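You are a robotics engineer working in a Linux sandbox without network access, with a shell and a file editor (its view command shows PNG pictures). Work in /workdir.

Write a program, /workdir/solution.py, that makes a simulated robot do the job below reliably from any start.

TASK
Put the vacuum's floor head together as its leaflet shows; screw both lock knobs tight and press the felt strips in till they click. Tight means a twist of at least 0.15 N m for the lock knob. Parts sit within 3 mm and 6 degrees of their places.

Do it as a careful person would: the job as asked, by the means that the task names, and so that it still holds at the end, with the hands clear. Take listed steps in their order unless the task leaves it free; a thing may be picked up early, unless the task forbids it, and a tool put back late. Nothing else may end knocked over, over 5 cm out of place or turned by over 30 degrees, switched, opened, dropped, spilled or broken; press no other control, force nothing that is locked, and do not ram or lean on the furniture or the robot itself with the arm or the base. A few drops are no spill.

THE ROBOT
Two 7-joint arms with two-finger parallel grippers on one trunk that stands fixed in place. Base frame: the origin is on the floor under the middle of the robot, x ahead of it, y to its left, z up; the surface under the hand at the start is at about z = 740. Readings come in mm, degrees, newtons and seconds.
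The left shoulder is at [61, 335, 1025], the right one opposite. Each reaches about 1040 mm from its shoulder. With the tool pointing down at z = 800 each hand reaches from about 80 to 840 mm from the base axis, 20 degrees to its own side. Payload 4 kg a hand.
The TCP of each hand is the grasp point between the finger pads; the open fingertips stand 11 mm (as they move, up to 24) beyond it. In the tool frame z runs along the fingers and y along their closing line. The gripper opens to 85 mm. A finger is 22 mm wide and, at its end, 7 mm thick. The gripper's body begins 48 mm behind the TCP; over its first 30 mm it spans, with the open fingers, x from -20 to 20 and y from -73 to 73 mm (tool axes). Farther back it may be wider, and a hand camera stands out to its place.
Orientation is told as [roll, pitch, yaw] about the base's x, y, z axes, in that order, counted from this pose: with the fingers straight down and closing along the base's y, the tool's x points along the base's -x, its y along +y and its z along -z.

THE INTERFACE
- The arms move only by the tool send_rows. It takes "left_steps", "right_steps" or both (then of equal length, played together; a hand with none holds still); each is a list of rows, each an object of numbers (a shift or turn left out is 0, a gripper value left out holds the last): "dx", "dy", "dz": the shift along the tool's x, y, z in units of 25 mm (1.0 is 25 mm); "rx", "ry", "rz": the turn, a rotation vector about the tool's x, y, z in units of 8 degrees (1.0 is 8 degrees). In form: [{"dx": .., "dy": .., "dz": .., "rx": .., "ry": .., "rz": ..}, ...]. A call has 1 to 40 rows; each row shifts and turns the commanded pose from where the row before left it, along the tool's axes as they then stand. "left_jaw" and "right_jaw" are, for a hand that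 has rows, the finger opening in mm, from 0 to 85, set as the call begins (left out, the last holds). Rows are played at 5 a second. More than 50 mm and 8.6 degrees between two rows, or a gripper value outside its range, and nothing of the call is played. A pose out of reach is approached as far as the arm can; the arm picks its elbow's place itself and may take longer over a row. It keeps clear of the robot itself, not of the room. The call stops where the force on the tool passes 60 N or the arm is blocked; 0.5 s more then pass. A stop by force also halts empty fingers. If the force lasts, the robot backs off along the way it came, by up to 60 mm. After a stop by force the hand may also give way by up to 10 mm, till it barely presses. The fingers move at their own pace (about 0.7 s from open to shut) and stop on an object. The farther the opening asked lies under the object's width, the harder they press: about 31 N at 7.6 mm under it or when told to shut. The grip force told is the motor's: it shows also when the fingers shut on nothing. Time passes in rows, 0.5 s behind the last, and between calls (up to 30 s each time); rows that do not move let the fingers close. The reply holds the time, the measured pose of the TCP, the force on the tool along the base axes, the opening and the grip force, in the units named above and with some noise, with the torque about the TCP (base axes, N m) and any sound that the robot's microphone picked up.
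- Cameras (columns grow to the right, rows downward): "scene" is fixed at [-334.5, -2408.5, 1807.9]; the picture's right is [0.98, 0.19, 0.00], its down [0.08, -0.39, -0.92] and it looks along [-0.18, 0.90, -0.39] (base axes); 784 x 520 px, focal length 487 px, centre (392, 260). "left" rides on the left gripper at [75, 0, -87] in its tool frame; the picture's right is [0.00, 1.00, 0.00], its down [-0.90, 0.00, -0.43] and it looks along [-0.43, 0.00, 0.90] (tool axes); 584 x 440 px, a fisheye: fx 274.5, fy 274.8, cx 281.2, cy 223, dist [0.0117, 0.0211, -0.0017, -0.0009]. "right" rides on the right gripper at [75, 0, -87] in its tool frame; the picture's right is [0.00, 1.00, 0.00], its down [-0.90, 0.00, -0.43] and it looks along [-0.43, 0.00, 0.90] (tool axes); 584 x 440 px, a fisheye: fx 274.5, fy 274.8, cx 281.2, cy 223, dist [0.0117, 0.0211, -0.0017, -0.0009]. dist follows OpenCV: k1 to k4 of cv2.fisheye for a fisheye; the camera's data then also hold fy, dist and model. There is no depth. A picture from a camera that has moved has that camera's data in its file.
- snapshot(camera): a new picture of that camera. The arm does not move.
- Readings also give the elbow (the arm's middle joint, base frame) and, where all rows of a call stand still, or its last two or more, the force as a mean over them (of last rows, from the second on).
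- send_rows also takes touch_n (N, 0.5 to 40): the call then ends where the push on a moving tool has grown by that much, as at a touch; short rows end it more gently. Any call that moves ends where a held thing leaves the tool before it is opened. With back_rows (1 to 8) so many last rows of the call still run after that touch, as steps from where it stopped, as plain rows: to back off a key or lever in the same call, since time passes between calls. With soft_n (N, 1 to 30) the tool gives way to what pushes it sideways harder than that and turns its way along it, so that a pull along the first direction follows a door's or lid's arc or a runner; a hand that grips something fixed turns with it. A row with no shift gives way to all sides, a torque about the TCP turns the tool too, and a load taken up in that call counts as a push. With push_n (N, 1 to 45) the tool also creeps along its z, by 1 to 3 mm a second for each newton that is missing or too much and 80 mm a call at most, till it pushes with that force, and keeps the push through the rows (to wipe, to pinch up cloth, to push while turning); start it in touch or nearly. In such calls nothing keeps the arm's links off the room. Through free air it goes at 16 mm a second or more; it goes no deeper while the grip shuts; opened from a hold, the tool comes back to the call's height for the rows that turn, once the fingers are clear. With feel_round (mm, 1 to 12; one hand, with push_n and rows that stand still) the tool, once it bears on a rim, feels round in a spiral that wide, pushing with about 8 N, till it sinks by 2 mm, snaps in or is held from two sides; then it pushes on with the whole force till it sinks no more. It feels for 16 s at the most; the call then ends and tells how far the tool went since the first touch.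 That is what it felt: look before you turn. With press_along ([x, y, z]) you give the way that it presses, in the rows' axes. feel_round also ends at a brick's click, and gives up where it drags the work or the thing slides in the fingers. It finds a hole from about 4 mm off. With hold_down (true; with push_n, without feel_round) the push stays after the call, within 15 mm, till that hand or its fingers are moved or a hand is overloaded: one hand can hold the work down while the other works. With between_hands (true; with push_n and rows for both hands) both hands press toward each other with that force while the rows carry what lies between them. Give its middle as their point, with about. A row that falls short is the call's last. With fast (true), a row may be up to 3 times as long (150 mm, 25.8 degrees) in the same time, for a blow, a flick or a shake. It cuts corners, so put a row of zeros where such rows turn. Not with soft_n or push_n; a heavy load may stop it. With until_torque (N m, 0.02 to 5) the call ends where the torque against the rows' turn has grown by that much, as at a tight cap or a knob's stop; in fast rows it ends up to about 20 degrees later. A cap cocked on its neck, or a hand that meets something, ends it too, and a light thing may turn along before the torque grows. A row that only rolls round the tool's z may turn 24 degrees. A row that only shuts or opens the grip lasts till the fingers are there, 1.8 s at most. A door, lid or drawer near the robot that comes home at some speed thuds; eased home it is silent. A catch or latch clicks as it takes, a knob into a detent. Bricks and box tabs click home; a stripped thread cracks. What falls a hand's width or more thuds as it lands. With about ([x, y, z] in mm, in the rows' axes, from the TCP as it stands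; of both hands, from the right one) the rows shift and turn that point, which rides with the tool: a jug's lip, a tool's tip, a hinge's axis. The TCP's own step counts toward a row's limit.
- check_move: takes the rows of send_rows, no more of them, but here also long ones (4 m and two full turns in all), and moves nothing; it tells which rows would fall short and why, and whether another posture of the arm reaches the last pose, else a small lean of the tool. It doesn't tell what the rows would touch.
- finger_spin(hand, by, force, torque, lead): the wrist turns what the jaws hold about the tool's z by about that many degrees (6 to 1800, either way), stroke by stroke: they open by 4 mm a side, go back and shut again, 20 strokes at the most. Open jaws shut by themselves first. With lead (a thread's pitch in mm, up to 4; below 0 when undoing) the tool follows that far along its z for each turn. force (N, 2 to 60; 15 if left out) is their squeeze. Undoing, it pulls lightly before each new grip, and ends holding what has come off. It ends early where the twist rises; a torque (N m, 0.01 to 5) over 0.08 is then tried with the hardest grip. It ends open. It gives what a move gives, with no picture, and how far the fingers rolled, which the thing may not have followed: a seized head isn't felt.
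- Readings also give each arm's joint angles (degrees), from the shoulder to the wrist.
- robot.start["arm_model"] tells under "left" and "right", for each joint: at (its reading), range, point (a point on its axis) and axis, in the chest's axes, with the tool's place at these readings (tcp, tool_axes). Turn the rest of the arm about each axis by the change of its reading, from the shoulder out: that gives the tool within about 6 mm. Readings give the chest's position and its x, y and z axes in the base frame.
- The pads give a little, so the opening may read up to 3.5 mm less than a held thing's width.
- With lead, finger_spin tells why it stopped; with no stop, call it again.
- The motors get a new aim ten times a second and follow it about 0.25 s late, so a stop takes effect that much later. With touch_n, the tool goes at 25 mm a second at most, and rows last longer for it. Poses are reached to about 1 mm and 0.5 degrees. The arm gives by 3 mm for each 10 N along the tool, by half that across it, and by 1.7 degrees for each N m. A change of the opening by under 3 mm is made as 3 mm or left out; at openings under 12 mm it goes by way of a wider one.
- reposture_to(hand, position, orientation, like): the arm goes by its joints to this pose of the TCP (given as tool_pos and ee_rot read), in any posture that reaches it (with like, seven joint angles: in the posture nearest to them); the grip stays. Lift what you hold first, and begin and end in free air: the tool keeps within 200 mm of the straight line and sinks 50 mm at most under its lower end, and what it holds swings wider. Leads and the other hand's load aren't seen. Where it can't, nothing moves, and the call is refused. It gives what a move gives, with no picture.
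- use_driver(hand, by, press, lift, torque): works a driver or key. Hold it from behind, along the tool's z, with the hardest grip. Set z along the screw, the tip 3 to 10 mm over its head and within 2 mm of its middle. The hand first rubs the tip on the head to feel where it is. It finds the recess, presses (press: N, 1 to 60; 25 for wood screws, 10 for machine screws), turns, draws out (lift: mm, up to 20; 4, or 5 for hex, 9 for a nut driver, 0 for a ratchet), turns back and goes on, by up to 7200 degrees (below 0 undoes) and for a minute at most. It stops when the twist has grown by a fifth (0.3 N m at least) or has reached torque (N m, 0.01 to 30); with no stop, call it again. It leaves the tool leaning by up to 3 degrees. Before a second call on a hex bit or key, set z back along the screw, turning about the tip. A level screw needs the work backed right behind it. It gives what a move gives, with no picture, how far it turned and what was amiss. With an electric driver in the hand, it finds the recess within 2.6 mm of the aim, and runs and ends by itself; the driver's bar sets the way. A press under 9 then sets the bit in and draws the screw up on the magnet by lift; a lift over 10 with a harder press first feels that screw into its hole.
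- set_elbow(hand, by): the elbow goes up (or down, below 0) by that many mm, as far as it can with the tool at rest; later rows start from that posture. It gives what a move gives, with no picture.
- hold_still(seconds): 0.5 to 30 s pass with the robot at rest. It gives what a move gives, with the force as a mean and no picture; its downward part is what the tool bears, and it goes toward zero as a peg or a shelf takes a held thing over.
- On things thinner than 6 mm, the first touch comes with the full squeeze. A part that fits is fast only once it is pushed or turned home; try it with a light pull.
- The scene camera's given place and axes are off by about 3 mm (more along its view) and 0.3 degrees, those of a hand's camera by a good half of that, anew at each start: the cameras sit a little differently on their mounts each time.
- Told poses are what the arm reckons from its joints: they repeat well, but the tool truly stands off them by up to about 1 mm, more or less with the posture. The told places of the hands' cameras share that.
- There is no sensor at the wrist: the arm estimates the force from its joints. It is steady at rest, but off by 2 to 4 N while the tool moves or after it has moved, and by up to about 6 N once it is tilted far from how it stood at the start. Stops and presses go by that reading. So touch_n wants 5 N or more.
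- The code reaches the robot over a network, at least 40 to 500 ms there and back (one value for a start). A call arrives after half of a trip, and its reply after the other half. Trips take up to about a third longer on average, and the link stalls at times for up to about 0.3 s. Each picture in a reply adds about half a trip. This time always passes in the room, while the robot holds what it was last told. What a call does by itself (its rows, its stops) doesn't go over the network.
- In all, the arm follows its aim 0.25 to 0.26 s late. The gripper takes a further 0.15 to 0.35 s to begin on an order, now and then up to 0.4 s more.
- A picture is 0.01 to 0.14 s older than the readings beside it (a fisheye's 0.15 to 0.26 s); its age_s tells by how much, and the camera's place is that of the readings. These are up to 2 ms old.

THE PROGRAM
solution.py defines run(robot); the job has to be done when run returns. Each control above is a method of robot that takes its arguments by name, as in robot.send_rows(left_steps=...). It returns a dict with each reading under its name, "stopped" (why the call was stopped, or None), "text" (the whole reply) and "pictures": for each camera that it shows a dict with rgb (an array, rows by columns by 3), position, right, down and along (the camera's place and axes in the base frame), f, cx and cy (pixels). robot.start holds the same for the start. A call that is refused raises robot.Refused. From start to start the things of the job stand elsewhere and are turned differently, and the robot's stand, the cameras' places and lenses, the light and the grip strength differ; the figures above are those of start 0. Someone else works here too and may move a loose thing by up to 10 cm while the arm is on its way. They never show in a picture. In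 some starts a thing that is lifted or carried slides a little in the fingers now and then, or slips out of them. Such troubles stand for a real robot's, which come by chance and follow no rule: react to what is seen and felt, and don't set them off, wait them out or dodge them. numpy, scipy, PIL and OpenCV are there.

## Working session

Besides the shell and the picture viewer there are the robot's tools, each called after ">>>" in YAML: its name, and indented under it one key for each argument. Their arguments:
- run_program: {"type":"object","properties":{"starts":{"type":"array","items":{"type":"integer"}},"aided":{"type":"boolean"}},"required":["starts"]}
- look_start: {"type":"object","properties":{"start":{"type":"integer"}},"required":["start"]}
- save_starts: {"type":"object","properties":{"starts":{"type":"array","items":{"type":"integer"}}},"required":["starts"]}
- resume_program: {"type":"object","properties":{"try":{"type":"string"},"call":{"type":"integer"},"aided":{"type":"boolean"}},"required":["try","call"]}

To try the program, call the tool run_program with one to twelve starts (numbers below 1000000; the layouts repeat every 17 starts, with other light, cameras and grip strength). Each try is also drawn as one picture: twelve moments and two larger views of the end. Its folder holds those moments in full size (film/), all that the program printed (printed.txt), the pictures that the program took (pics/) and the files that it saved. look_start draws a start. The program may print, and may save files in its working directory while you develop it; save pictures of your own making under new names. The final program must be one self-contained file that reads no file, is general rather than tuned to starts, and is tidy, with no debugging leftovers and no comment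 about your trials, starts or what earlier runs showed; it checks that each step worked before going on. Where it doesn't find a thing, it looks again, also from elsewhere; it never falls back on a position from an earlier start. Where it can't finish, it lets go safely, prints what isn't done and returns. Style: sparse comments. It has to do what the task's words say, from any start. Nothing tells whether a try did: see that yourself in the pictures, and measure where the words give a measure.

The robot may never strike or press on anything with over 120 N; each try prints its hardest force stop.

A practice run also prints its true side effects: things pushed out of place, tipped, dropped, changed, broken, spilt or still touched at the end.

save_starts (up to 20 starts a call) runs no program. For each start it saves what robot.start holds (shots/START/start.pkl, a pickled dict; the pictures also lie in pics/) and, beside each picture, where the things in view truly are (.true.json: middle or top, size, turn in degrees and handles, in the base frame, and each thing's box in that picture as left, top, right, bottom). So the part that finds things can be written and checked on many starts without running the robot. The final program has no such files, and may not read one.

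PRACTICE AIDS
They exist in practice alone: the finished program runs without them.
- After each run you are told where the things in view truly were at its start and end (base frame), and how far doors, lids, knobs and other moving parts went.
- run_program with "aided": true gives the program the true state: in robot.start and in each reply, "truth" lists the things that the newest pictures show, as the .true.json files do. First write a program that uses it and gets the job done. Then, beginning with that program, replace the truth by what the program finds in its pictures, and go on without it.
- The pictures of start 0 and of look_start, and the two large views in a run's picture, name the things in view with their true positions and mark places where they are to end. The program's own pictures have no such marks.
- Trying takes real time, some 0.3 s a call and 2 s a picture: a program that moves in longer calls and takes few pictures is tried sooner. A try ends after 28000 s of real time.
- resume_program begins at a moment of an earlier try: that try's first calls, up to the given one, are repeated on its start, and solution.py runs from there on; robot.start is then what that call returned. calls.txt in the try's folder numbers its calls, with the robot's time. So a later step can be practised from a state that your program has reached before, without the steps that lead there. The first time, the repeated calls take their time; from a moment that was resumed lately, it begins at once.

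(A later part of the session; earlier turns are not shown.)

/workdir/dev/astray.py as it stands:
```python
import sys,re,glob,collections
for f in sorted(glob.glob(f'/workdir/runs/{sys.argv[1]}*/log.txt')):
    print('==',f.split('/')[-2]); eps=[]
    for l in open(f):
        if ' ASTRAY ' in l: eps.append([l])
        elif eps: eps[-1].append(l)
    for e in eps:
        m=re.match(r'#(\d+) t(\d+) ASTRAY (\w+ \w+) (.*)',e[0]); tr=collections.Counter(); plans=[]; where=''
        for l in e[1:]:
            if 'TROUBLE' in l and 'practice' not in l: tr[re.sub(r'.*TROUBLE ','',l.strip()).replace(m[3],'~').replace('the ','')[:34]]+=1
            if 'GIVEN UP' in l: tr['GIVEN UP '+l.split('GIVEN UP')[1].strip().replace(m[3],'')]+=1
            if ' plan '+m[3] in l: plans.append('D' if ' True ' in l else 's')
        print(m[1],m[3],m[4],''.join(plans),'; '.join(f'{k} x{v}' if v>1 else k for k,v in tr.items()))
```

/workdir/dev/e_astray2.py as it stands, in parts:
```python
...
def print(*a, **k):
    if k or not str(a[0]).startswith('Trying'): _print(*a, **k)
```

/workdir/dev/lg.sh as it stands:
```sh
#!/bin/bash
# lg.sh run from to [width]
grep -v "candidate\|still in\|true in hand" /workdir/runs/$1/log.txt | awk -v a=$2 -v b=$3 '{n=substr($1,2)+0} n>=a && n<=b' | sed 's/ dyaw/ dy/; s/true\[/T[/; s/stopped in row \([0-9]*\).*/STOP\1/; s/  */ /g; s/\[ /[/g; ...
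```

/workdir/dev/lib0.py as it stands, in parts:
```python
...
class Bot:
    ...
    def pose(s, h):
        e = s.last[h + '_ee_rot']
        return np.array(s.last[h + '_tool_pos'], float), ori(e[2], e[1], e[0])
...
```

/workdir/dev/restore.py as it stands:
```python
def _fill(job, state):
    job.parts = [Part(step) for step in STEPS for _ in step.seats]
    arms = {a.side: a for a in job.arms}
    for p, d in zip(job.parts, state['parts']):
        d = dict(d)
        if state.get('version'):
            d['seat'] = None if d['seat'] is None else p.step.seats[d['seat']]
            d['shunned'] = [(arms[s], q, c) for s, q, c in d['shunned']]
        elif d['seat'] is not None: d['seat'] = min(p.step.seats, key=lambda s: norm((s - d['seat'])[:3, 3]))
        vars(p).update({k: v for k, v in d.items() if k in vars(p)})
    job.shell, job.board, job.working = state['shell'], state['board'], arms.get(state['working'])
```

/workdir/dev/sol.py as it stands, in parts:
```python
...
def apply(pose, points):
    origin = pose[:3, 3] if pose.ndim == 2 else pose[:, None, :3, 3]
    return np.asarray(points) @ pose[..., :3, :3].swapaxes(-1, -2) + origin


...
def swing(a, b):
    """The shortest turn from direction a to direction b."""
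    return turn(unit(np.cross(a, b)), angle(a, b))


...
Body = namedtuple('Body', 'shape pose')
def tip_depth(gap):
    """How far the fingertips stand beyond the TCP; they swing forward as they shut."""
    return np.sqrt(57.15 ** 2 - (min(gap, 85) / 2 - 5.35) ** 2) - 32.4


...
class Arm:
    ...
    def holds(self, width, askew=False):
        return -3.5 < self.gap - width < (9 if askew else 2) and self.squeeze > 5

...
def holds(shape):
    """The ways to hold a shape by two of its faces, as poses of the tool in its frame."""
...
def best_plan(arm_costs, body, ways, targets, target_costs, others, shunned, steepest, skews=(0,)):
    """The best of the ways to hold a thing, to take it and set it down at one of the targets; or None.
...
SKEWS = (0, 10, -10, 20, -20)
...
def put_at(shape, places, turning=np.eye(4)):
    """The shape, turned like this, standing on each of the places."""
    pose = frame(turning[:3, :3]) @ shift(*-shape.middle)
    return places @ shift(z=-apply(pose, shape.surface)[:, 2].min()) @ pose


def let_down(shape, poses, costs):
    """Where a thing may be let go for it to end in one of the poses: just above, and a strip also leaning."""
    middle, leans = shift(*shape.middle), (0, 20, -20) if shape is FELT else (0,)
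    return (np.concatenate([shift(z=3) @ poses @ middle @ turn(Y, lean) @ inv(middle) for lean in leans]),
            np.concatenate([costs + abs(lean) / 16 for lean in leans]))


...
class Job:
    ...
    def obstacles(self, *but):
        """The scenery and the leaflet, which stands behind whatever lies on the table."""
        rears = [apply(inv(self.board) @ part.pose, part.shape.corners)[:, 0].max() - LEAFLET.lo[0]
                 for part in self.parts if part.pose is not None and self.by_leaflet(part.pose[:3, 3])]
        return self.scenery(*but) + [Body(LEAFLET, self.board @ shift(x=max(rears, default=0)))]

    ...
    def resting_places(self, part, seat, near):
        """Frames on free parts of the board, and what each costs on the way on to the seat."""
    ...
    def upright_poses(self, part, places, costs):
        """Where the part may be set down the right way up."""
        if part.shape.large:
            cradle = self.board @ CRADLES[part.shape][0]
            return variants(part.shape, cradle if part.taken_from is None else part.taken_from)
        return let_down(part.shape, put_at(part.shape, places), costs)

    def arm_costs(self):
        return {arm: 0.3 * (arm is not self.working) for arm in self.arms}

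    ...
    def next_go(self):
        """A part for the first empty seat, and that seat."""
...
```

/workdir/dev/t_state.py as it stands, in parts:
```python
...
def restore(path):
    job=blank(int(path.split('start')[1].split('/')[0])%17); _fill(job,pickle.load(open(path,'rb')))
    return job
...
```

```bash
cd /workdir/dev; python3 astray.py 024; for s in 200 201 202 203; do tail -n 1 ../runs/024_start$s/log.txt; done
```

```text
== 024_start200
134 suction throat 186 -311 96 D ~ slipped in hand
234 brush motor -56 -416 63 D ~ slipped in hand
339 idler gear -62 -223 82 D ~ slipped in hand
440 bearing block -128 -162 90 DD ~ slipped in hand
540 bearing block -87 135 70 D ~ slipped in hand
678 rear wheel 20 -159 96 sDD ~ slipped in hand
827 rear wheel -40 -195 96 sD ~ slipped in hand
971 front roller -117 -260 82 DD ~ slipped in hand
1138 front roller -106 -147 81 DD ~ slipped in hand x2
1330 lock knob 40 -303 80 DD ~ slipped in hand
1441 lock knob -136 137 80 D ~ slipped in hand
1548 felt strip 4 196 78 DsDD ~ slipped in hand x2
1756 felt strip -78 256 77 D ~ slipped in hand
== 024_start201
131 suction throat 33 -354 70 D ~ slipped in hand
250 brush motor -95 -386 80 D ~ slipped in hand
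352 idler gear -110 -309 83 sssssD ~ slipped in hand
641 bearing block -100 0 90 DD ~ slipped in hand
740 bearing block -151 238 90 D ~ slipped in hand
878 rear wheel -41 -261 77 sDD ~ slipped in hand
1022 rear wheel -29 -175 97 D ~ slipped in hand
1136 front roller -105 -218 82 DDDDD ~ slipped in hand; ~ was not gripped well x3
1332 front roller -95 -99 81 D ~ slipped in hand
1443 sole plate 49 278 80 sD ~ slipped in hand
1636 lock knob -146 -333 84 Ds ~ slipped in hand
1748 lock knob -141 101 87 D ~ slipped in hand
1869 felt strip 108 201 76 ssDD ~ slipped in hand
2063 felt strip -18 171 77 DDDDDDs ~ slipped in hand; ~ was not gripped well x6; GIVEN UP 
== 024_start202
130 suction throat -105 94 50 D ~ slipped in hand
234 brush motor -83 -392 84 D ~ slipped in hand
344 idler gear -61 -222 83 sD ~ slipped in hand
481 bearing block -105 -78 89 ssDD ~ slipped in hand
656 bearing block -45 204 90 ssD ~ slipped in hand
866 rear wheel 19 -159 95 sDD ~ slipped in hand
1006 rear wheel -38 -196 58 D ~ slipped in hand
1110 front roller -110 -238 81 DD ~ slipped in hand
1210 front roller -107 -147 83 D ~ slipped in hand
1364 lock knob -147 -140 81 DDs ~ slipped in hand; ~ was not gripped well
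1533 lock knob -144 -26 83 ssssssssssss ~ slipped in hand; left hand did not get there: stopp; GIVEN UP 
2056 felt strip -65 174 77 DD ~ slipped in hand
2162 felt strip -54 219 78 ssD ~ slipped in hand
== 024_start203
132 suction throat 48 -263 90 D ~ slipped in hand
230 brush motor -54 -305 83 sD ~ slipped in hand
373 idler gear -117 -331 83 D ~ slipped in hand
472 bearing block -92 -148 90 ssDD ~ slipped in hand
646 bearing block -126 -31 70 D ~ slipped in hand
745 brush roll 66 -172 85 sD ~ slipped in hand; ~ did not come up: it fell short
940 rear wheel -3 -265 58 sDD ~ slipped in hand
1078 rear wheel 11 -157 94 sD ~ slipped in hand
1229 front roller -82 -273 82 DD ~ slipped in hand
1330 front roller -82 -161 82 D ~ slipped in hand
1442 sole plate 35 186 78 sD ~ slipped in hand
1575 lock knob -118 -425 60 sDD ~ slipped in hand; shell is no longer where it was
1735 lock knob -108 -167 82 D ~ slipped in hand
1857 felt strip -162 120 78 ssDD ~ slipped in hand
2040 felt strip -134 355 78 D ~ slipped in hand
#1846 t3818 END real 4200
#2314 t5034 END real 5572
#2342 t5258 END real 5978
#2132 t4138 END real 4662
```

```bash
cd /workdir/dev; bash lg.sh 024_start201 2063 2320 175 | grep -v "^#[0-9]* shell\|check\|review" | head -70
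```

```text
#2063 ASTRAY felt strip -18 171 77
#2065 TROUBLE the felt strip slipped in the hand
#2065 ==== UPSET felt strip real 5104
#2079 hunt at felt strip @[564.4 252.8 749.5] y0.0 err[0.43 -0.17 0.2] dy 82.0 T[564, 253, 754]
#2091 searched felt strip @[564.4 252.7 747.9] y-81.8 err[0.44 -0.27 -1.41] dy 0.2 T[564, 253, 754] (0.65 0.74 7580.34)
#2099 ==== GO felt strip real 5206
#2107 refined felt strip @[564.5 252.9 748.8] y-81.8 err[0.47 -0.15 -0.54] dy 0.2 T[564, 253, 754] (0.55 0.79 4511.79)
#2108 plan felt strip True left 59.70 63.20 1.80 0.05 0.00 0.00 [517.3 168.23 794.62]
#2112 before grip felt strip @[564.6 252.7 749.2] y-81.6 err[0.56 -0.33 -0.13] dy 0.4 T[564, 253, 754] 0.41 0.87 1240.38 [0.2 0.34]
#2118 at grip [-0.55 -0.27 -0.35 0.06 0.14 -0.24] None
#2119 gripped 52.50 1.20 [-0.67 0.72 2.75 -0.04 0.14 -0.24]
#2119 TROUBLE the felt strip was not gripped well
#2119 ==== UPSET felt strip real 5240
#2129 ==== GO felt strip real 5257
#2137 refined felt strip @[564.2 252.5 748.9] y-81.9 err[0.19 -0.45 -0.47] dy 0.1 T[564, 253, 754] (0.59 0.79 4610.91)
#2138 plan felt strip True left 59.70 63.20 1.80 0.03 0.00 0.00 [517.32 168.18 794.58]
#2142 before grip felt strip @[564.2 252.5 749.2] y-81.8 err[0.19 -0.51 -0.11] dy 0.2 T[564, 253, 754] 0.56 0.78 1994.89 [0.06 0.32]
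#2148 at grip [0.08 0.11 -0.08 0.06 0.02 0.22] None
#2149 gripped 52.00 0.50 [0.3 -0.67 2.52 0.06 0.02 -0.28]
#2149 TROUBLE the felt strip was not gripped well
#2149 ==== UPSET felt strip real 5292
#2159 ==== GO felt strip real 5309
#2167 refined felt strip @[564.1 252.4 748.6] y-81.6 err[1.09 -0.57 -0.71] dy 0.4 T[563, 253, 754] (0.59 0.78 4617.43)
#2168 plan felt strip True left 59.70 63.20 1.80 0.04 0.00 0.00 [517.28 168.24 794.55]
#2172 before grip felt strip @[564.1 252.1 749.2] y-81.3 err[1.07 -0.91 -0.13] dy 0.7 T[563, 253, 754] 0.50 0.80 1192.97 [0.34 0.37]
#2178 at grip [0.02 -0.09 -0.65 0.07 -0.06 -0.09] None
#2179 gripped 52.50 1.20 [-0.84 -0.33 2.75 0.07 -0.06 -0.19]
#2179 TROUBLE the felt strip was not gripped well
#2179 ==== UPSET felt strip real 5350
#2189 ==== GO felt strip real 5372
#2197 refined felt strip @[563.7 252. 748.6] y-81.7 err[0.7 -0.99 -0.72] dy 0.3 T[563, 253, 754] (0.61 0.83 4756.68)
#2198 plan felt strip True left 59.70 65.70 1.80 0.07 0.00 0.00 [517.88 167.5 794.61]
#2202 before grip felt strip @[563.5 251.9 749.3] y-82.2 err[0.49 -1.06 -0.09] dy -0.2 T[563, 253, 754] 0.56 0.81 2025.98 [0.22 0.56]
#2208 at grip [0.24 0.13 -0.29 0.06 -0.09 0.17] None
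#2209 gripped 52.00 0.30 [0.82 -0.3 2.7 0.16 0.01 0.17]
#2209 TROUBLE the felt strip was not gripped well
#2209 ==== UPSET felt strip real 5404
#2219 ==== GO felt strip real 5418
#2227 refined felt strip @[563.6 252. 748.8] y-81.7 err[0.61 -1.01 -0.52] dy 0.3 T[563, 253, 754] (0.58 0.80 4582.86)
#2228 plan felt strip True left 59.70 65.70 1.80 0.06 0.00 0.00 [517.86 167.5 794.7]
#2232 before grip felt strip @[563.7 252. 749.2] y-81.6 err[0.69 -1.03 -0.11] dy 0.4 T[563, 253, 754] 0.52 0.81 1238.74 [0.08 0.15]
#2238 at grip [0.3 -0.08 0.03 -0.26 0.15 -0.03] None
#2239 gripped 52.00 1.10 [-0.14 0.88 2.53 -0.26 -0.05 -0.03]
#2239 TROUBLE the felt strip was not gripped well
#2239 ==== UPSET felt strip real 5446
#2249 ==== GO felt strip real 5461
#2257 refined felt strip @[565. 252.1 749.1] y-81.8 err[0.98 -0.93 -0.26] dy 0.2 T[564, 253, 754] (0.58 0.81 4712.27)
#2258 plan felt strip True left 59.70 63.20 1.80 0.06 0.00 0.00 [517.54 167.54 794.71]
#2262 before grip felt strip @[565. 252.1 749.3] y-81.9 err[1.05 -0.92 -0.09] dy 0.1 T[564, 253, 754] 0.59 0.83 1992.89 [0.07 0.16]
#2268 at grip [0.61 -0.34 0.51 0.07 0.07 -0.08] None
#2269 gripped 52.00 0.20 [0.94 -1.3 2.71 0.07 0.07 -0.08]
#2269 TROUBLE the felt strip was not gripped well
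#2269 ==== UPSET felt strip real 5491
#2279 ==== GO felt strip real 5508
#2287 refined felt strip @[563.2 251.8 748.8] y-81.5 err[0.23 -0.24 -0.56] dy 0.5 T[563, 252, 754] (0.56 0.80 4549.41)
#2288 plan felt strip False left 59.70 83.70 1.24 22.97 23.00 0.00 [534.99 359.53 752.22]
#2292 before grip felt strip @[563.2 251.5 749.3] y-82.0 err[0.23 -0.49 -0.07] dy -0.0 T[563, 252, 754] 0.23 0.87 2184.36 [0.25 0.61]
#2298 at grip [0.29 -0.13 -1.04 0.09 -0.21 -0.1] None
#2299 gripped 60.00 33.20 [0.06 0.01 -0.5 0.09 -0.21 -0.1]
#2301 in hand felt strip @[563.7 251.6 749.5] y97.9 err[0.68 -0.31 0.13] dy -0.1 tilt 1/0 T[563, 252, 754] [-0.08 0. -0.] 0.69
#2309 set down -1.83 STOP15
#2311 GIVEN UP felt strip
#2314 END real 5572
```

```bash
cd /workdir/dev; bash lg.sh 024_start202 1533 1800 175 | grep -v "^#[0-9]* shell\|check\|review" | head -70
```

```text
#1533 ASTRAY lock knob -144 -26 83
#1535 TROUBLE the lock knob slipped in the hand
#1535 ==== UPSET lock knob real 3685
#1549 hunt at lock knob @[394.6 11.9 749.] y0.0 err[0.6 -0.09 -0.19] dy -51.0 tilt 0/180 T[394, 12, 755]
#1561 searched lock knob @[394.5 11.9 760.7] y-48.4 err[0.48 -0.11 -0.19] dy 80.6 tilt 180/180 T[394, 12, 755] (0.52 0.77 7348.46)
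#1569 ==== GO lock knob real 3764
#1577 refined lock knob @[394.4 11.9 760.6] y-48.4 err[0.42 -0.09 -0.29] dy 80.6 tilt 180/180 T[394, 12, 755] (0.47 0.78 4758.58)
#1581 searched lock knob @[394.4 12. 760.4] y-33.2 err[0.44 0.04 -0.47] dy -84.2 tilt 180/180 T[394, 12, 755] (0.51 0.78 7315.60)
#1582 plan lock knob False left 25.09 49.09 0.13 0.00 0.00 180.00 [374.21 9.86 763.8]
#1586 before grip lock knob @[394.8 11.9 760.8] y-33.2 err[0.84 -0.11 -0.09] dy -84.2 tilt 180/180 T[394, 12, 755] 0.43 0.73 1234.34 [0.42 0.06]
#1592 at grip [-0.13 -0.4 0.89 -0.16 0.02 0.1] None
#1593 gripped 25.90 30.80 [-0.26 0.03 0.59 -0.16 -0.08 -0.3]
#1595 in hand lock knob @[394.2 12.1 760.5] y-33.5 err[0.26 0.08 -0.35] dy -84.5 tilt 180/180 T[394, 12, 755] [-1.51 -0.44 0.] 0.58
#1603 set down -1.73 STOP15
#1605 ==== GO lock knob real 3875
#1613 refined lock knob @[375.1 8.7 760.6] y-33.5 err[0.09 -0.27 -0.28] dy -84.5 tilt 180/180 T[375, 9, 755] (0.51 0.72 4932.48)
#1617 searched lock knob @[375.1 8.8 760.1] y-30.0 err[0.1 -0.24 -0.7] dy -81.0 tilt 180/180 T[375, 9, 755] (0.55 0.75 7408.49)
#1618 plan lock knob False left 25.10 49.10 0.12 0.00 0.00 179.98 [374.21 9.86 763.8]
#1622 before grip lock knob @[375.1 8.6 760.8] y-30.0 err[0.06 -0.38 -0.07] dy -81.0 tilt 180/180 T[375, 9, 755] 0.48 0.79 1237.90 [0.15 0.08]
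#1628 at grip [0.51 -0.07 -0.43 0.13 -0.07 -0.2] None
#1629 gripped 25.50 30.90 [0.51 -0.07 -0.23 0.13 -0.07 -0.2]
#1631 in hand lock knob @[374.7 8.8 760.4] y-30.2 err[-0.33 -0.24 -0.4] dy -81.2 tilt 180/180 T[375, 9, 755] [-1.39 -0.38 0.] 0.65
#1639 set down -1.92 STOP14
#1641 ==== GO lock knob real 3986
#1649 refined lock knob @[375.9 10.2 760.6] y50.0 err[-0.12 -0.79 -0.28] dy -80.0 tilt 180/180 T[376, 11, 755] (0.49 0.76 4768.07)
#1653 searched lock knob @[375.9 10.3 760.1] y-3.3 err[-0.12 -0.67 -0.75] dy 46.7 tilt 180/180 T[376, 11, 755] (0.50 0.76 7265.05)
#1654 plan lock knob False left 25.09 49.09 0.13 0.00 0.00 179.99 [374.21 9.86 763.8]
#1658 before grip lock knob @[376. 10.4 760.8] y-3.3 err[-0.01 -0.64 -0.08] dy 46.7 tilt 180/180 T[376, 11, 755] 0.57 0.78 1191.96 [0.12 0.16]
#1664 at grip [0.28 0.29 -0.22 -0.22 -0.43 0.1] None
#1665 gripped 25.50 30.70 [0.18 0.26 -0.12 -0.22 -0.33 0.1]
#1667 in hand lock knob @[376.3 9.7 760.6] y-3.1 err[0.37 -0.33 -0.21] dy 47.9 tilt 180/180 T[376, 10, 755] [-0.48 -0.5 -0.] 0.71
#1675 set down -1.73 STOP14
#1677 ==== GO lock knob real 4092
#1685 refined lock knob @[374. 8.4 761.] y56.7 err[0.01 -0.58 0.19] dy 48.7 tilt 180/180 T[374, 9, 755] (0.47 0.75 4762.37)
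#1689 searched lock knob @[373.9 8.5 760.4] y-15.0 err[-0.06 -0.48 -0.42] dy -23.0 tilt 180/180 T[374, 9, 755] (0.52 0.77 7360.18)
#1690 plan lock knob False left 25.08 49.08 0.13 0.00 0.00 179.98 [374.21 9.86 763.8]
#1694 before grip lock knob @[373.9 8.7 760.8] y-15.0 err[-0.11 -0.29 -0.1] dy -23.0 tilt 180/180 T[374, 9, 755] 0.54 0.77 1217.11 [0.2 0.06]
#1700 at grip [0.4 0.06 0.3 0. -0.04 0.1] None
#1701 gripped 25.20 30.90 [0.4 0.06 0.4 0. -0.04 0.1]
#1703 in hand lock knob @[374.5 8.5 760.4] y-14.9 err[0.45 -0.48 -0.46] dy -21.9 tilt 180/180 T[374, 9, 755] [-0.96 -0.36 0.] 0.71
#1706 stop STOP4
#1706 TROUBLE the left hand did not get there: STOP4
#1706 ==== UPSET lock knob real 4191
#1720 hunt at lock knob @[374.3 6.9 748.9] y0.0 err[0.3 -0.12 -0.21] dy -6.0 tilt 0/180 T[374, 7, 755]
#1732 searched lock knob @[374.4 7. 760.3] y161.8 err[0.44 0.03 -0.57] dy -24.2 tilt 180/180 T[374, 7, 755] (0.54 0.79 7364.12)
#1740 ==== GO lock knob real 4293
#1748 refined lock knob @[374.4 7. 760.4] y161.8 err[0.35 -0.01 -0.44] dy -24.2 tilt 180/180 T[374, 7, 755] (0.53 0.76 4837.62)
#1752 searched lock knob @[374.3 6.9 760.3] y-45.0 err[0.34 -0.08 -0.53] dy -51.0 tilt 180/180 T[374, 7, 755] (0.55 0.76 7322.97)
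#1753 plan lock knob False left 25.09 49.09 0.13 0.00 0.00 179.99 [374.21 9.86 763.8]
#1757 before grip lock knob @[374.3 6.9 760.8] y-45.0 err[0.32 -0.08 -0.06] dy -51.0 tilt 180/180 T[374, 7, 755] 0.49 0.80 1201.27 [0.03 0.11]
#1763 at grip [0.05 -0.04 -0.34 -0.25 0.4 0.1] None
#1764 gripped 25.20 30.90 [-0.15 -0.33 0.06 -0.15 0.3 0.1]
#1766 in hand lock knob @[374.2 6.2 760.6] y-44.9 err[0.18 -0.77 -0.28] dy -49.9 tilt 180/180 T[374, 7, 755] [-1.03 -0.33 0.] 0.62
#1774 set down -1.70 STOP16
#1776 ==== GO lock knob real 4428
#1784 refined lock knob @[374.6 10.1 761.] y115.1 err[0.56 0.05 0.17] dy -49.9 tilt 180/180 T[374, 10, 755] (0.50 0.75 4822.12)
#1788 searched lock knob @[374.5 10.1 760.6] y141.8 err[0.54 0.12 -0.28] dy -23.2 tilt 180/180 T[374, 10, 755] (0.50 0.78 7334.85)
#1789 plan lock knob False left 25.08 49.08 0.14 0.00 0.00 179.99 [374.21 9.86 763.8]
#1793 before grip lock knob @[374.7 10.1 760.8] y141.8 err[0.71 0.15 -0.07] dy -23.2 tilt 180/180 T[374, 10, 755] 0.52 0.83 1233.57 [0.18 0.09]
#1799 at grip [-0.18 0.75 0.67 0.06 -0.08 -0.1] None
#1800 gripped 25.20 30.60 [-0.19 0.65 0.67 0.06 -0.08 -0.1]
```

```bash
cd /workdir/dev; export OMP_NUM_THREADS=1 OPENBLAS_NUM_THREADS=1; cat > t_k3.py <<'E'
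from t_state import *
job=restore('/workdir/runs/024_start202/state_1605.pkl'); part,seat=job.next_go(); self=job
print(part.name, part.pose)
shape, body, others = part.shape, self.body(part), self.obstacles(part)
places, costs = self.resting_places(part, seat, part.pose[:3, 3])
uprights = self.upright_poses(part, places, costs)
for h in holds(shape)[::2]:
    print('w',h.width,'z',h.tool[:3,2],'tip',apply(h.tool,(0,0,tip_depth(h.width))),'cost %.2f'%h.cost) if h.width>20 else 0
halfway = np.concatenate([put_at(shape, places[::2], swing(s,Z)) for s in (X,-X)])
onward = [best_plan(self.arm_costs(), Body(shape, pose), holds(shape), *uprights, others, [], 48) for pose in halfway]
print([p and round(p.cost,1) for p in onward])
print(best_plan(self.arm_costs(), body, holds(shape), *let_down(shape, halfway, np.zeros(len(halfway))), others, [], 52, SKEWS))
E
python3 t_k3.py | cut -c1-400 | awk 'NR<6 || NR%3==0' | head -70; python3 t_k3.py | tail -n 12 | cut -c1-700
```

```text
lock knob [[  0.83  -0.55   0.   373.98]
 [ -0.55  -0.83  -0.01   9.44]
 [  0.01   0.    -1.   762.05]
 [  0.     0.     0.     1.  ]]
w 25.4 z [ 0.  0. -1.] tip [0.  0.  2.5] cost 0.20
w 25.4 z [ 0.  0. -1.] tip [0. 0. 4.] cost 0.44
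w 25.4 z [ 0.  0. -1.] tip [0.  0.  8.5] cost 1.51
w 25.4 z [-0.09  0.   -1.  ] tip [-0.09  0.    5.5 ] cost 0.62
w 25.4 z [ 0.09  0.   -1.  ] tip [0.35 0.   2.52] cost 0.20
w 25.4 z [ 0.09  0.   -1.  ] tip [-0.04  0.    7.  ] cost 0.93
w 25.4 z [-0.17  0.   -0.98] tip [-0.43  0.    4.04] cost 0.41
w 25.4 z [-0.17  0.   -0.98] tip [0.35 0.   8.47] cost 1.38
w 25.4 z [ 0.17  0.   -0.98] tip [0.17 0.   5.52] cost 0.64
w 25.4 z [-0.28  0.   -0.96] tip [-1.1   0.    2.65] cost 0.21
w 25.4 z [-0.28  0.   -0.96] tip [0.14 0.   6.98] cost 0.93
w 25.4 z [ 0.28  0.   -0.96] tip [0.69 0.   4.1 ] cost 0.41
w 25.4 z [ 0.28  0.   -0.96] tip [-0.55  0.    8.42] cost 1.28
w 25.4 z [-0.39  0.   -0.92] tip [-0.39  0.    5.58] cost 0.66
w 25.4 z [ 0.39  0.   -0.92] tip [1.56 0.   2.82] cost 0.21
w 25.4 z [ 0.39  0.   -0.92] tip [-0.2   0.    6.96] cost 0.90
w 25.4 z [-0.5   0.   -0.87] tip [-1.25  0.    4.33] cost 0.43
w 25.4 z [-0.5   0.   -0.87] tip [1.   0.   8.23] cost 1.38
w 25.4 z [-0.71  0.   -0.71] tip [-0.71  0.    5.79] cost 0.64
w 25.4 z [-0.87  0.   -0.5 ] tip [-3.46  0.    4.5 ] cost 0.22
w 25.4 z [-0.87  0.   -0.5 ] tip [0.43 0.   6.75] cost 1.03
w 25.4 z [-0.97  0.   -0.26] tip [-2.41  0.    5.85] cost 0.46
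w 25.4 z [-0.97  0.   -0.26] tip [1.93 0.   7.02] cost 1.38
w 25.4 z [-1.  0. -0.] tip [-1.   0.   6.5] cost 0.69
w 25.4 z [-0.97  0.    0.26] tip [-2.41  0.    7.15] cost 0.48
w 25.4 z [-0.97  0.    0.26] tip [1.93 0.   5.98] cost 1.51
w 25.4 z [-0.87  0.    0.5 ] tip [-0.87  0.    7.  ] cost 0.75
w 25.4 z [-0.71  0.    0.71] tip [-1.77  0.    8.27] cost 0.46
w 25.4 z [-0.5   0.    0.87] tip [-2.    0.    9.96] cost 0.22
w 25.4 z [-0.5   0.    0.87] tip [0.25 0.   6.07] cost 1.20
w 25.4 z [-0.26  0.    0.97] tip [-0.26  0.    7.47] cost 0.72
w 25.4 z [-0.  0.  1.] tip [-0.  0.  9.] cost 0.44
w 25.4 z [-0.  0.  1.] tip [0.  0.  4.5] cost 1.51
w 25.4 z [0.26 0.   0.97] tip [0.26 0.   7.47] cost 0.69
w 25.4 z [0.5  0.   0.87] tip [1.25 0.   8.67] cost 0.43
w 25.4 z [0.71 0.   0.71] tip [2.83 0.   9.33] cost 0.22
w 25.4 z [0.71 0.   0.71] tip [-0.35  0.    6.15] cost 0.93
w 25.4 z [0.87 0.   0.5 ] tip [2.17 0.   7.75] cost 0.43
w 25.4 z [0.87 0.   0.5 ] tip [-1.73  0.    5.5 ] cost 1.38
w 25.4 z [0.97 0.   0.26] tip [0.97 0.   6.76] cost 0.66
w 25.4 z [1. 0. 0.] tip [4.  0.  6.5] cost 0.20
w 25.4 z [1. 0. 0.] tip [-0.5  0.   6.5] cost 0.87
w 25.4 z [ 0.97  0.   -0.26] tip [2.41 0.   5.85] cost 0.43
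w 25.4 z [ 0.97  0.   -0.26] tip [-1.93  0.    7.02] cost 1.28
w 25.4 z [ 0.87  0.   -0.5 ] tip [0.87 0.   6.  ] cost 0.64
w 25.4 z [ 0.71  0.   -0.71] tip [2.83 0.   3.67] cost 0.21
w 25.4 z [ 0.71  0.   -0.71] tip [-0.35  0.    6.85] cost 0.93
w 25.4 z [ 0.5   0.   -0.87] tip [1.25 0.   4.33] cost 0.40
w 25.4 z [ 0.5   0.   -0.87] tip [-1.    0.    8.23] cost 1.28
w 25.4 z [ 0.71  0.   -0.71] tip [2.83 0.   3.67] cost 0.21
w 25.4 z [ 0.71  0.   -0.71] tip [1.77 0.   4.73] cost 0.41
w 25.4 z [ 0.71  0.   -0.71] tip [0.71 0.   5.79] cost 0.64
w 25.4 z [ 0.71  0.   -0.71] tip [-0.35  0.    6.85] cost 0.93
w 25.4 z [ 0.71  0.   -0.71] tip [-1.41  0.    7.91] cost 1.38
w 25.4 z [ 0.5   0.   -0.87] tip [2.   0.   3.04] cost 0.21
w 25.4 z [ 0.5   0.   -0.87] tip [1.25 0.   4.33] cost 0.40
w 25.4 z [ 0.5   0.   -0.87] tip [0.5  0.   5.63] cost 0.64
w 25.4 z [ 0.5   0.   -0.87] tip [-0.25  0.    6.93] cost 0.90
w 25.4 z [ 0.5   0.   -0.87] tip [-1.    0.    8.23] cost 1.28
[None, None, None, None, None, None, None, None, None, None, None, None, None, None, None, None, None, None, None, None, None, None, None, None, None, None, None, None, None, None, None, None, None, None, None, None, None, None, None, None, None, None, None, None, None, None, None, None, None, None, None, None, None, None, None, None, None, None, None, None, None, None, None, None, None, None, None, None, None, None, None, None, None, None, None, None, None, None, None, None, None, None, None, None, None, None, None, None, None, None]
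None
```

```bash
cd /workdir/dev; bash lg.sh 024_start201 352 640 150 | grep "plan\|TROUB\|searched\|set down" | head -30; bash lg.sh 024_start201 1136 1330 170 | grep -v "^#[0-9]* shell\|check\|review\|====" | head -36
```

```text
#354 TROUBLE the idler gear slipped in the hand
#380 searched idler gear @[406.8 -142.5 756.8] y44.2 err[0.78 -0.48 -0.19] dy -8.8 tilt 59/101 T[406, -142, 757] (0.62 0.73 2944.83)
#402 searched idler gear @[406.9 -142.5 756.6] y44.3 err[0.93 -0.52 -0.38] dy -8.7 tilt 58/101 T[406, -142, 757] (0.88 0.70 3773.19)
#406 plan idler gear False right 5.80 11.80 0.90 37.96 0.00 0.00 [453.95 -220.32 763.6]
#428 set down -1.39 STOP14
#442 searched idler gear @[467.7 -204.3 753.3] y-61.4 err[-0.34 -0.29 -3.66] dy -12.4 tilt 70/72 T[468, -204, 757] (0.83 0.61 3966.49)
#443 plan idler gear False right 23.50 47.50 1.50 6.53 4.79 70.21 [473.95 -220.36 759.42]
#464 set down -2.13 STOP15
#478 searched idler gear @[481.8 -230.9 754.] y37.1 err[0.83 0.08 -2.98] dy -4.9 tilt 79/89 T[481, -231, 757] (0.84 0.74 4507.43)
#479 plan idler gear False right 23.50 47.50 0.82 3.55 3.55 78.55 [534.13 -120.47 759.57]
#500 set down -4.56 STOP19
#514 searched idler gear @[535.2 -126.6 754.2] y-30.2 err[1.16 0.4 -2.84] dy 1.8 tilt 77/74 T[534, -127, 757] (0.81 0.68 4633.19)
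#515 plan idler gear False right 23.50 47.50 0.82 1.93 1.93 76.93 [533.99 -200.47 759.55]
#536 set down -4.31 STOP18
#550 searched idler gear @[534.9 -199.4 756.5] y-10.9 err[0.9 -0.37 -0.46] dy -0.9 tilt 57/75 T[534, -199, 757] (0.88 0.71 4135.03)
#551 plan idler gear False right 23.50 47.50 0.84 11.72 45.00 0.00 [533.99 -200.47 763.6]
#572 set down -0.60 STOP14
#586 searched idler gear @[535.2 -203.5 760.8] y0.9 err[1.17 -0.49 -0.24] dy 0.9 tilt 0/56 T[534, -203, 761] (0.82 0.64 1946.67)
#587 plan idler gear True right 5.80 11.80 0.23 0.03 0.00 0.00 [507.1 16.09 777.66]
#626 plan bearing block True right 22 32 0.25 0.09 0.00 0.00 [482.9 0.74 755.38]
#1136 ASTRAY front roller -105 -218 82
#1138 TROUBLE the front roller slipped in the hand
#1152 hunt at front roller @[483. -58.8 758.8] y0.0 err[0.03 -0.76 -0.2] dy 35.0 tilt 0/155 T[483, -58, 759]
#1165 searched front roller @[483.1 -58.4 759.1] y-34.2 err[0.11 -0.43 0.08] dy 0.8 tilt 0/155 T[483, -58, 759] (0.89 0.75 3419.22)
#1182 refined front roller @[482.9 -58.5 758.8] y-36.0 err[-0.13 -0.49 -0.18] dy -1.0 tilt 0/155 T[483, -58, 759] (0.84 0.72 2299.72)
#1183 plan front roller True left 19.60 35.60 1.91 0.04 0.00 180.00 [451.26 40.45 787.77]
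#1187 before grip front roller @[483.1 -58.6 758.9] y-36.5 err[0.11 -0.58 -0.07] dy -1.5 tilt 0/155 T[483, -58, 759] 0.85 0.70 1138.36 [0.26 0.57]
#1193 at grip [-0.08 0.12 -0. -0. -0. -0.07] None
#1194 stop STOP4
#1194 gripped 12.00 0.20 [-0.62 1.56 4.79 -0.3 0.2 0.03]
#1194 TROUBLE the front roller was not gripped well
#1212 refined front roller @[487.3 -61.8 758.2] y-35.8 err[-0.75 -0.81 -0.82] dy 1.2 tilt 0/124 T[488, -61, 759] (0.83 0.74 2358.17)
#1213 plan front roller True left 19.60 35.60 1.91 0.02 0.00 180.00 [451.17 40.28 787.83]
#1217 before grip front roller @[487.9 -61.7 758.9] y-34.4 err[-0.13 -0.67 -0.1] dy 2.6 tilt 0/124 T[488, -61, 759] 0.80 0.71 1118.44 [0.64 1.39]
#1223 at grip [0.15 -0.51 -0.57 -0.1 0.25 0.03] None
#1224 gripped 11.50 1.00 [0.15 -1.24 2.32 0.1 0.25 0.03]
#1224 TROUBLE the front roller was not gripped well
#1245 refined front roller @[488.1 -61.9 758.6] y-34.0 err[0.09 0.13 -0.36] dy -0.0 tilt 0/124 T[488, -62, 759] (0.87 0.79 2320.45)
#1246 plan front roller True right 19.60 35.60 1.91 0.02 0.00 180.00 [451.25 40.3 787.77]
#1250 before grip front roller @[488.2 -61.7 758.9] y-33.6 err[0.21 0.32 -0.1] dy 0.4 tilt 0/124 T[488, -62, 759] 0.79 0.71 1075.24 [0.22 0.45]
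#1256 at grip [-0.13 -0.65 0.33 -0.1 -0.57 -0.03] None
#1257 gripped 10.40 3.30 [-0.87 -1.01 2.83 -0.1 -0.37 -0.03]
#1257 TROUBLE the front roller was not gripped well
#1276 refined front roller @[489.6 -62.5 758.5] y-33.5 err[0.6 -0.52 -0.53] dy 0.5 tilt 0/124 T[489, -62, 759] (0.84 0.70 2317.52)
#1277 plan front roller True left 19.80 25.80 0.54 15.00 0.00 0.00 [450.91 40.36 787.8]
#1281 before grip front roller @[489.6 -62.3 758.9] y-34.8 err[0.61 -0.26 -0.08] dy -0.8 tilt 0/124 T[489, -62, 759] 0.87 0.79 991.04 [0.26 1.27]
#1288 at grip [0.12 0.41 -1.74 0.17 -0.1 -0.33] None
#1289 gripped 20.00 34.00 [0.12 -0.12 -1.22 0.1 0.1 -0.23]
#1291 in hand front roller @[489.6 -62.9 759.1] y-35.1 err[0.6 -0.9 0.11] dy 1.0 tilt 15/124 T[489, -62, 759] [-0.95 0.01 -0.] 0.80
#1296 in hand front roller @[451.5 40. 810.2] y0.2 err[0.48 -1.04 0.16] dy 0.2 tilt 0/139 T[451, 41, 810] [-0.19 -0.15 -0.11 0.06 0. -0.23] 0.91 0.91
#1301 down (0 0) 0.18 [-0.76 -0.22]
#1315 refined front roller @[382.8 -85.6 768.1] y0.5 err[0.78 -0.59 -0.87] dy 0.5 tilt 0/75 T[382, -85, 769] (0.83 0.77 2514.94)
#1316 plan front roller True left 19.80 25.80 0.54 0.01 0.00 0.00 [451.21 180.26 787.79]
#1320 before grip front roller @[382.9 -85.2 769.2] y-0.0 err[0.9 -0.24 0.24] dy -0.0 tilt 0/75 T[382, -85, 769] 0.86 0.80 1131.91 [0.38 0.55]
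#1327 at grip [-0.5 -0.08 -1.31 0.16 0.1 -0.28] None
#1328 gripped 20.00 33.50 [-0.5 -0.08 -1.31 0.16 0.1 -0.28]
```

```bash
cd /workdir/dev; bash lg.sh 024_start203 745 940 190 | grep -v "^#[0-9]* shell\|====" | head -30; grep -n "shell\b.*@\|review" ../runs/024_start203/log.txt | awk '{n=substr($1,index($1,"#")+1)+0} n>1540 && n<1740' | cut -c1-220;  bash lg.sh 024_start203 1575 1735 170 | grep -v "^#[0-9]* shell\|check\|review\|====" | head -40
```

```text
#745 ASTRAY brush roll 66 -172 85
#747 TROUBLE the brush roll slipped in the hand
#749 hunt at brush roll @[380.8 60.7 765.2] y0.0 err[-136.2 278.67 -7.8] dy 0.0 tilt 0/15 T[517, -218, 773]
#761 searched brush roll @[502.8 -32.5 755.2] y166.4 err[11.76 73.46 -11.77] dy -0.6 tilt 22/101 T[491, -106, 767] (0.48 0.79 3796.42)
#811 hunt at brush roll @[491.6 -106.3 767.9] y0.0 err[0.65 -0.3 0.87] dy 13.0 tilt 0/101 T[491, -106, 767]
#823 searched brush roll @[491.6 -106. 767.1] y-13.6 err[0.6 -0.01 0.06] dy -0.6 tilt 0/101 T[491, -106, 767] (0.81 0.76 20362.73)
#831 review [-0.12 0.14 0.03 -0.06 -0.03 0.02] [-0.14 -0.05 -0.06 -0.03 -0.03 0.04] 0.76 @[399.3 61. 751.1] y-0.2 err[0.27 -0.05 0.16] dy -0.2 T[440, 61, 778]
#839 refined brush roll @[491.9 -106. 766.7] y-13.7 err[0.87 0. -0.32] dy -0.7 tilt 0/101 T[491, -106, 767] (0.84 0.71 15368.45)
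#840 plan brush roll False right 56.23 72.23 2.66 0.00 0.11 0.02 [517.14 -217.47 773.22]
#844 before grip brush roll @[491.5 -106.2 766.7] y-13.6 err[0.54 -0.18 -0.27] dy -0.6 tilt 1/101 T[491, -106, 767] 0.83 0.73 13585.92 [0.38 0.49]
#850 at grip [0.05 -0.37 -0.33 0.26 -0.1 -0.42] None
#851 gripped 35.30 36.90 [-1.5 -5.04 0.35 0.66 0.1 -0.92]
#853 in hand brush roll @[487.4 -107.6 767.1] y-14.6 err[-3.64 -1.59 0.15] dy -29.6 tilt 1/101 T[491, -106, 767] [0.04 -0.02 0.] 0.00
#854 TROUBLE the brush roll did not come up: it fell short
#863 set down -6.57 STOP20
#873 review [-9.92 3.76 0.12 -0.01 0. -4.85] [-10.06 3.77 0.09 0. 0.01 -4.88] 0.78 @[389.2 64.8 751.2] y-5.0 err[0.08 0.24 0.22] dy -0.0 T[430, 61, 778]
#881 refined brush roll @[520.3 -214.8 766.1] y32.1 err[-1.65 -0.76 0.12] dy -0.9 tilt 0/101 T[522, -214, 766] (0.79 0.55 13649.03)
#885 searched brush roll @[522.1 -213.6 765.7] y33.1 err[0.13 0.37 -0.32] dy 0.1 tilt 0/101 T[522, -214, 766] (0.84 0.77 22725.86)
#886 plan brush roll True right 34 50 0.06 0.05 0.00 0.00 [371.3 66.42 777.73]
#890 before grip brush roll @[522.4 -213.7 765.7] y33.1 err[0.4 0.3 -0.33] dy 0.1 tilt 0/101 T[522, -214, 766] 0.87 0.78 12747.90 [0.28 0.22]
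#896 at grip [0.06 -0.02 0.39 0.3 0.05 0.07] None
#897 gripped 33.60 29.00 [-0.19 -0.18 0.38 0.3 0.05 0.07]
#899 in hand brush roll @[523.3 -213.2 765.8] y33.1 err[0.27 -0.21 -0.17] dy 0.1 tilt 0/102 T[523, -213, 766] [-0.87 0.5 -0.] 0.73
#904 in hand brush roll @[371. 67.5 813.9] y-4.8 err[1.03 0.46 0.93] dy 0.2 tilt 1/102 T[370, 67, 813] [0.14 -0.01 -0.53 -0. -1.13 0.07] 0.65 0.65
#910 down (0 0) 0.56 [0.09 0.09]
#924 refined rear wheel @[363.8 -199.2 775.5] y0.4 err[-0.18 0.79 -0.52] dy 0.4 tilt 0/15 T[364, -200, 776] (0.66 0.71 6060.75)
#925 plan rear wheel True right 13.80 37.80 0.06 0.09 0.00 0.00 [475.63 19. 786.]
#929 before grip rear wheel @[363.7 -199.5 776.3] y0.2 err[-0.32 0.48 0.27] dy 0.2 tilt 0/15 T[364, -200, 776] 0.83 0.80 2172.27 [0.34 0.18]
#935 at grip [0.5 -0.28 0.01 -0.15 -0. -0.27] None
#936 gripped 14.00 25.80 [0.7 -0.17 0.01 -0.15 0. 0.23]
468:#1546 t2690 shell [ 0.63  0.54  0.4   0.01 -0.03  0.17] 0.62 @[390.2  65.2 751.6] y-5.0 err[1.02 0.66 0.65] dyaw 0.0 tilt 0/0 true[430, 61, 778]
484:#1611 t2837 review [-0.3   0.33 -0.37 -0.    0.01  0.06] [-0.21  0.44 -0.11  0.02 -0.    0.08] 0.71 @[390.   65.7 751.5] y-4.9 err[0.85 1.16 0.53] dyaw 0.1 tilt 0/0 true[430, 61, 778]
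502:#1670 t2924 shell [-0.24  0.21  0.01  0.02  0.06 -0.04] 0.66 @[389.8  65.9 751.5] y-4.9 err[0.65 1.35 0.5 ] dyaw 0.1 tilt 0/0 true[430, 61, 778]
507:#1679 t2935 shell [-0.34  0.11  0.17  0.02  0.09  0.06] 0.64 @[389.5  66.  751.6] y-4.9 err[0.37 1.52 0.56] dyaw 0.1 tilt 0/0 true[430, 61, 778]
521:#1700 t3152 shell [ 1.79  1.93 -0.25  0.02  0.   -1.06] 0.24 @[391.5  67.8 751.3] y-5.9 err[-3.74 -0.48  0.27] dyaw 4.1 tilt 0/0 true[436, 64, 778]
524:#1711 t3175 review [ 6.72  5.69 -0.32 -0.   -0.01 -5.26] [ 6.81  5.78 -0.01  0.03 -0.   -5.24] 0.71 @[396.8  71.2 751.5] y-10.1 err[ 1.16 -0.04  0.51] dyaw -0.1 tilt 0/0 true[436, 64, 778]
#1575 ASTRAY lock knob -118 -425 60
#1577 TROUBLE the lock knob slipped in the hand
#1591 hunt at lock knob @[246.1 -346.7 749.6] y0.0 err[0.06 0.28 0.45] dy -49.0 T[246, -347, 755]
#1603 searched lock knob @[246.3 -346.8 749.4] y150.1 err[0.31 0.22 0.26] dy -78.9 T[246, -347, 755] (0.81 0.89 6078.91)
#1619 refined lock knob @[246.4 -346.8 749.5] y150.1 err[0.36 0.24 0.39] dy -78.9 T[246, -347, 755] (0.81 0.91 4122.96)
#1620 plan lock knob False right 25.40 49.40 0.41 16.01 16.00 0.00 [333.57 -309.51 752.32]
#1624 before grip lock knob @[246.2 -346.7 749.3] y150.1 err[0.23 0.31 0.18] dy -78.9 T[246, -347, 755] 0.82 0.88 1234.15 [0.15 0.08]
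#1630 at grip [-0.18 0.87 0.53 -0.01 0.21 0.04] None
#1631 gripped 25.20 28.90 [-0.42 0.47 0.39 -0.04 0.21 -0.06]
#1633 in hand lock knob @[246.8 -345.6 749.6] y-180.0 err[0.82 0.42 0.48] dy -47.0 T[246, -346, 755] [-0.47 0.39 -0.] 0.82
#1641 set down -1.67 STOP15
#1651 refined lock knob @[334.9 -308.7 749.6] y-179.9 err[-0.06 0.34 0.46] dy -45.9 T[335, -309, 755] (0.74 0.87 4175.80)
#1652 plan lock knob True right 25.40 49.40 0.20 0.01 0.00 0.00 [429.29 -38.06 794.53]
#1656 before grip lock knob @[334.7 -308.5 749.3] y-179.9 err[-0.3 0.49 0.17] dy -45.9 T[335, -309, 755] 0.76 0.88 1316.79 [0.28 0.04]
#1662 at grip [-0.45 -0.13 0.2 0.08 -0.05 0.04] None
#1663 gripped 26.00 29.10 [-0.28 0.02 0.2 0.08 -0.05 0.04]
#1665 in hand lock knob @[334.7 -308.2 749.3] y-164.9 err[0.67 -0.18 0.11] dy -30.9 T[334, -308, 755] [-1.36 0.32 -0.] 0.68
#1670 in hand lock knob @[430.9 -37.3 820.9] y-125.1 err[-0.06 -0.27 -0.27] dy -31.1 T[431, -37, 827] [-0.09 0.05 0.04 -0.04 -0.44 0.] 0.84 0.84
#1675 down (0 0) 10.41 [-0.33 -0.26]
#1676 down again 9.91 [-0.13 -0.46]
#1679 in hand lock knob @[429. -36.4 820.8] y-125.1 err[0.15 0.67 0.62] dy -31.1 tilt 2/3 T[429, -37, 826] [-0.06 0.05 -0.05 -0.03 -2.09 0.] 0.80 0.80
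#1684 down (-1 0) 9.60 [0.22 -1.08]
#1685 down again 6.30 [0.12 -1.48]
#1686 reply finger_spin ['fingers rolled: 720.0', 'strokes: 5']
#1686 spin 720.00 [427.28 -38.21 826.9] 825.80
#1688 reply finger_spin ['fingers rolled: 720.0', 'strokes: 5']
#1688 spin 720.00 [427.08 -37.71 825.] 823.80
#1690 reply finger_spin ['fingers rolled: 720.0', 'strokes: 5']
#1690 spin 720.00 [427.08 -37.01 822.1] 821.80
#1692 reply finger_spin ['fingers rolled: 11.0', 'strokes: 2', 'stopped: the twist at the wrist rose to the torque asked for']
#1692 stop the twist at the wrist rose to the torque asked for
#1692 spin 11.00 the twist at the wrist rose to the torque asked for [427.18 -37.21 822.3] 821.77
#1694 reply finger_spin ['fingers rolled: 7.0', 'strokes: 2', 'stopped: the twist at the wrist rose to the torque asked for']
#1694 stop the twist at the wrist rose to the torque asked for
#1700 TROUBLE the shell is no longer where it was
#1719 refined lock knob @[245. -92.5 749.6] y120.0 err[1.03 0.46 0.46] dy 29.0 T[244, -93, 755] (0.79 0.82 4142.30)
#1720 plan lock knob True right 25.40 49.40 0.20 0.02 0.00 0.00 [461.63 161.18 794.51]
#1724 before grip lock knob @[244.8 -92.4 749.3] y120.0 err[0.83 0.54 0.17] dy 29.0 T[244, -93, 755] 0.81 0.81 1315.41 [0.22 0.12]
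#1730 at grip [0.21 -0.12 0.11 0. -0.12 0.11] None
#1731 gripped 26.00 29.10 [0.11 -0.29 0.11 -0.2 0.28 0.11]
```

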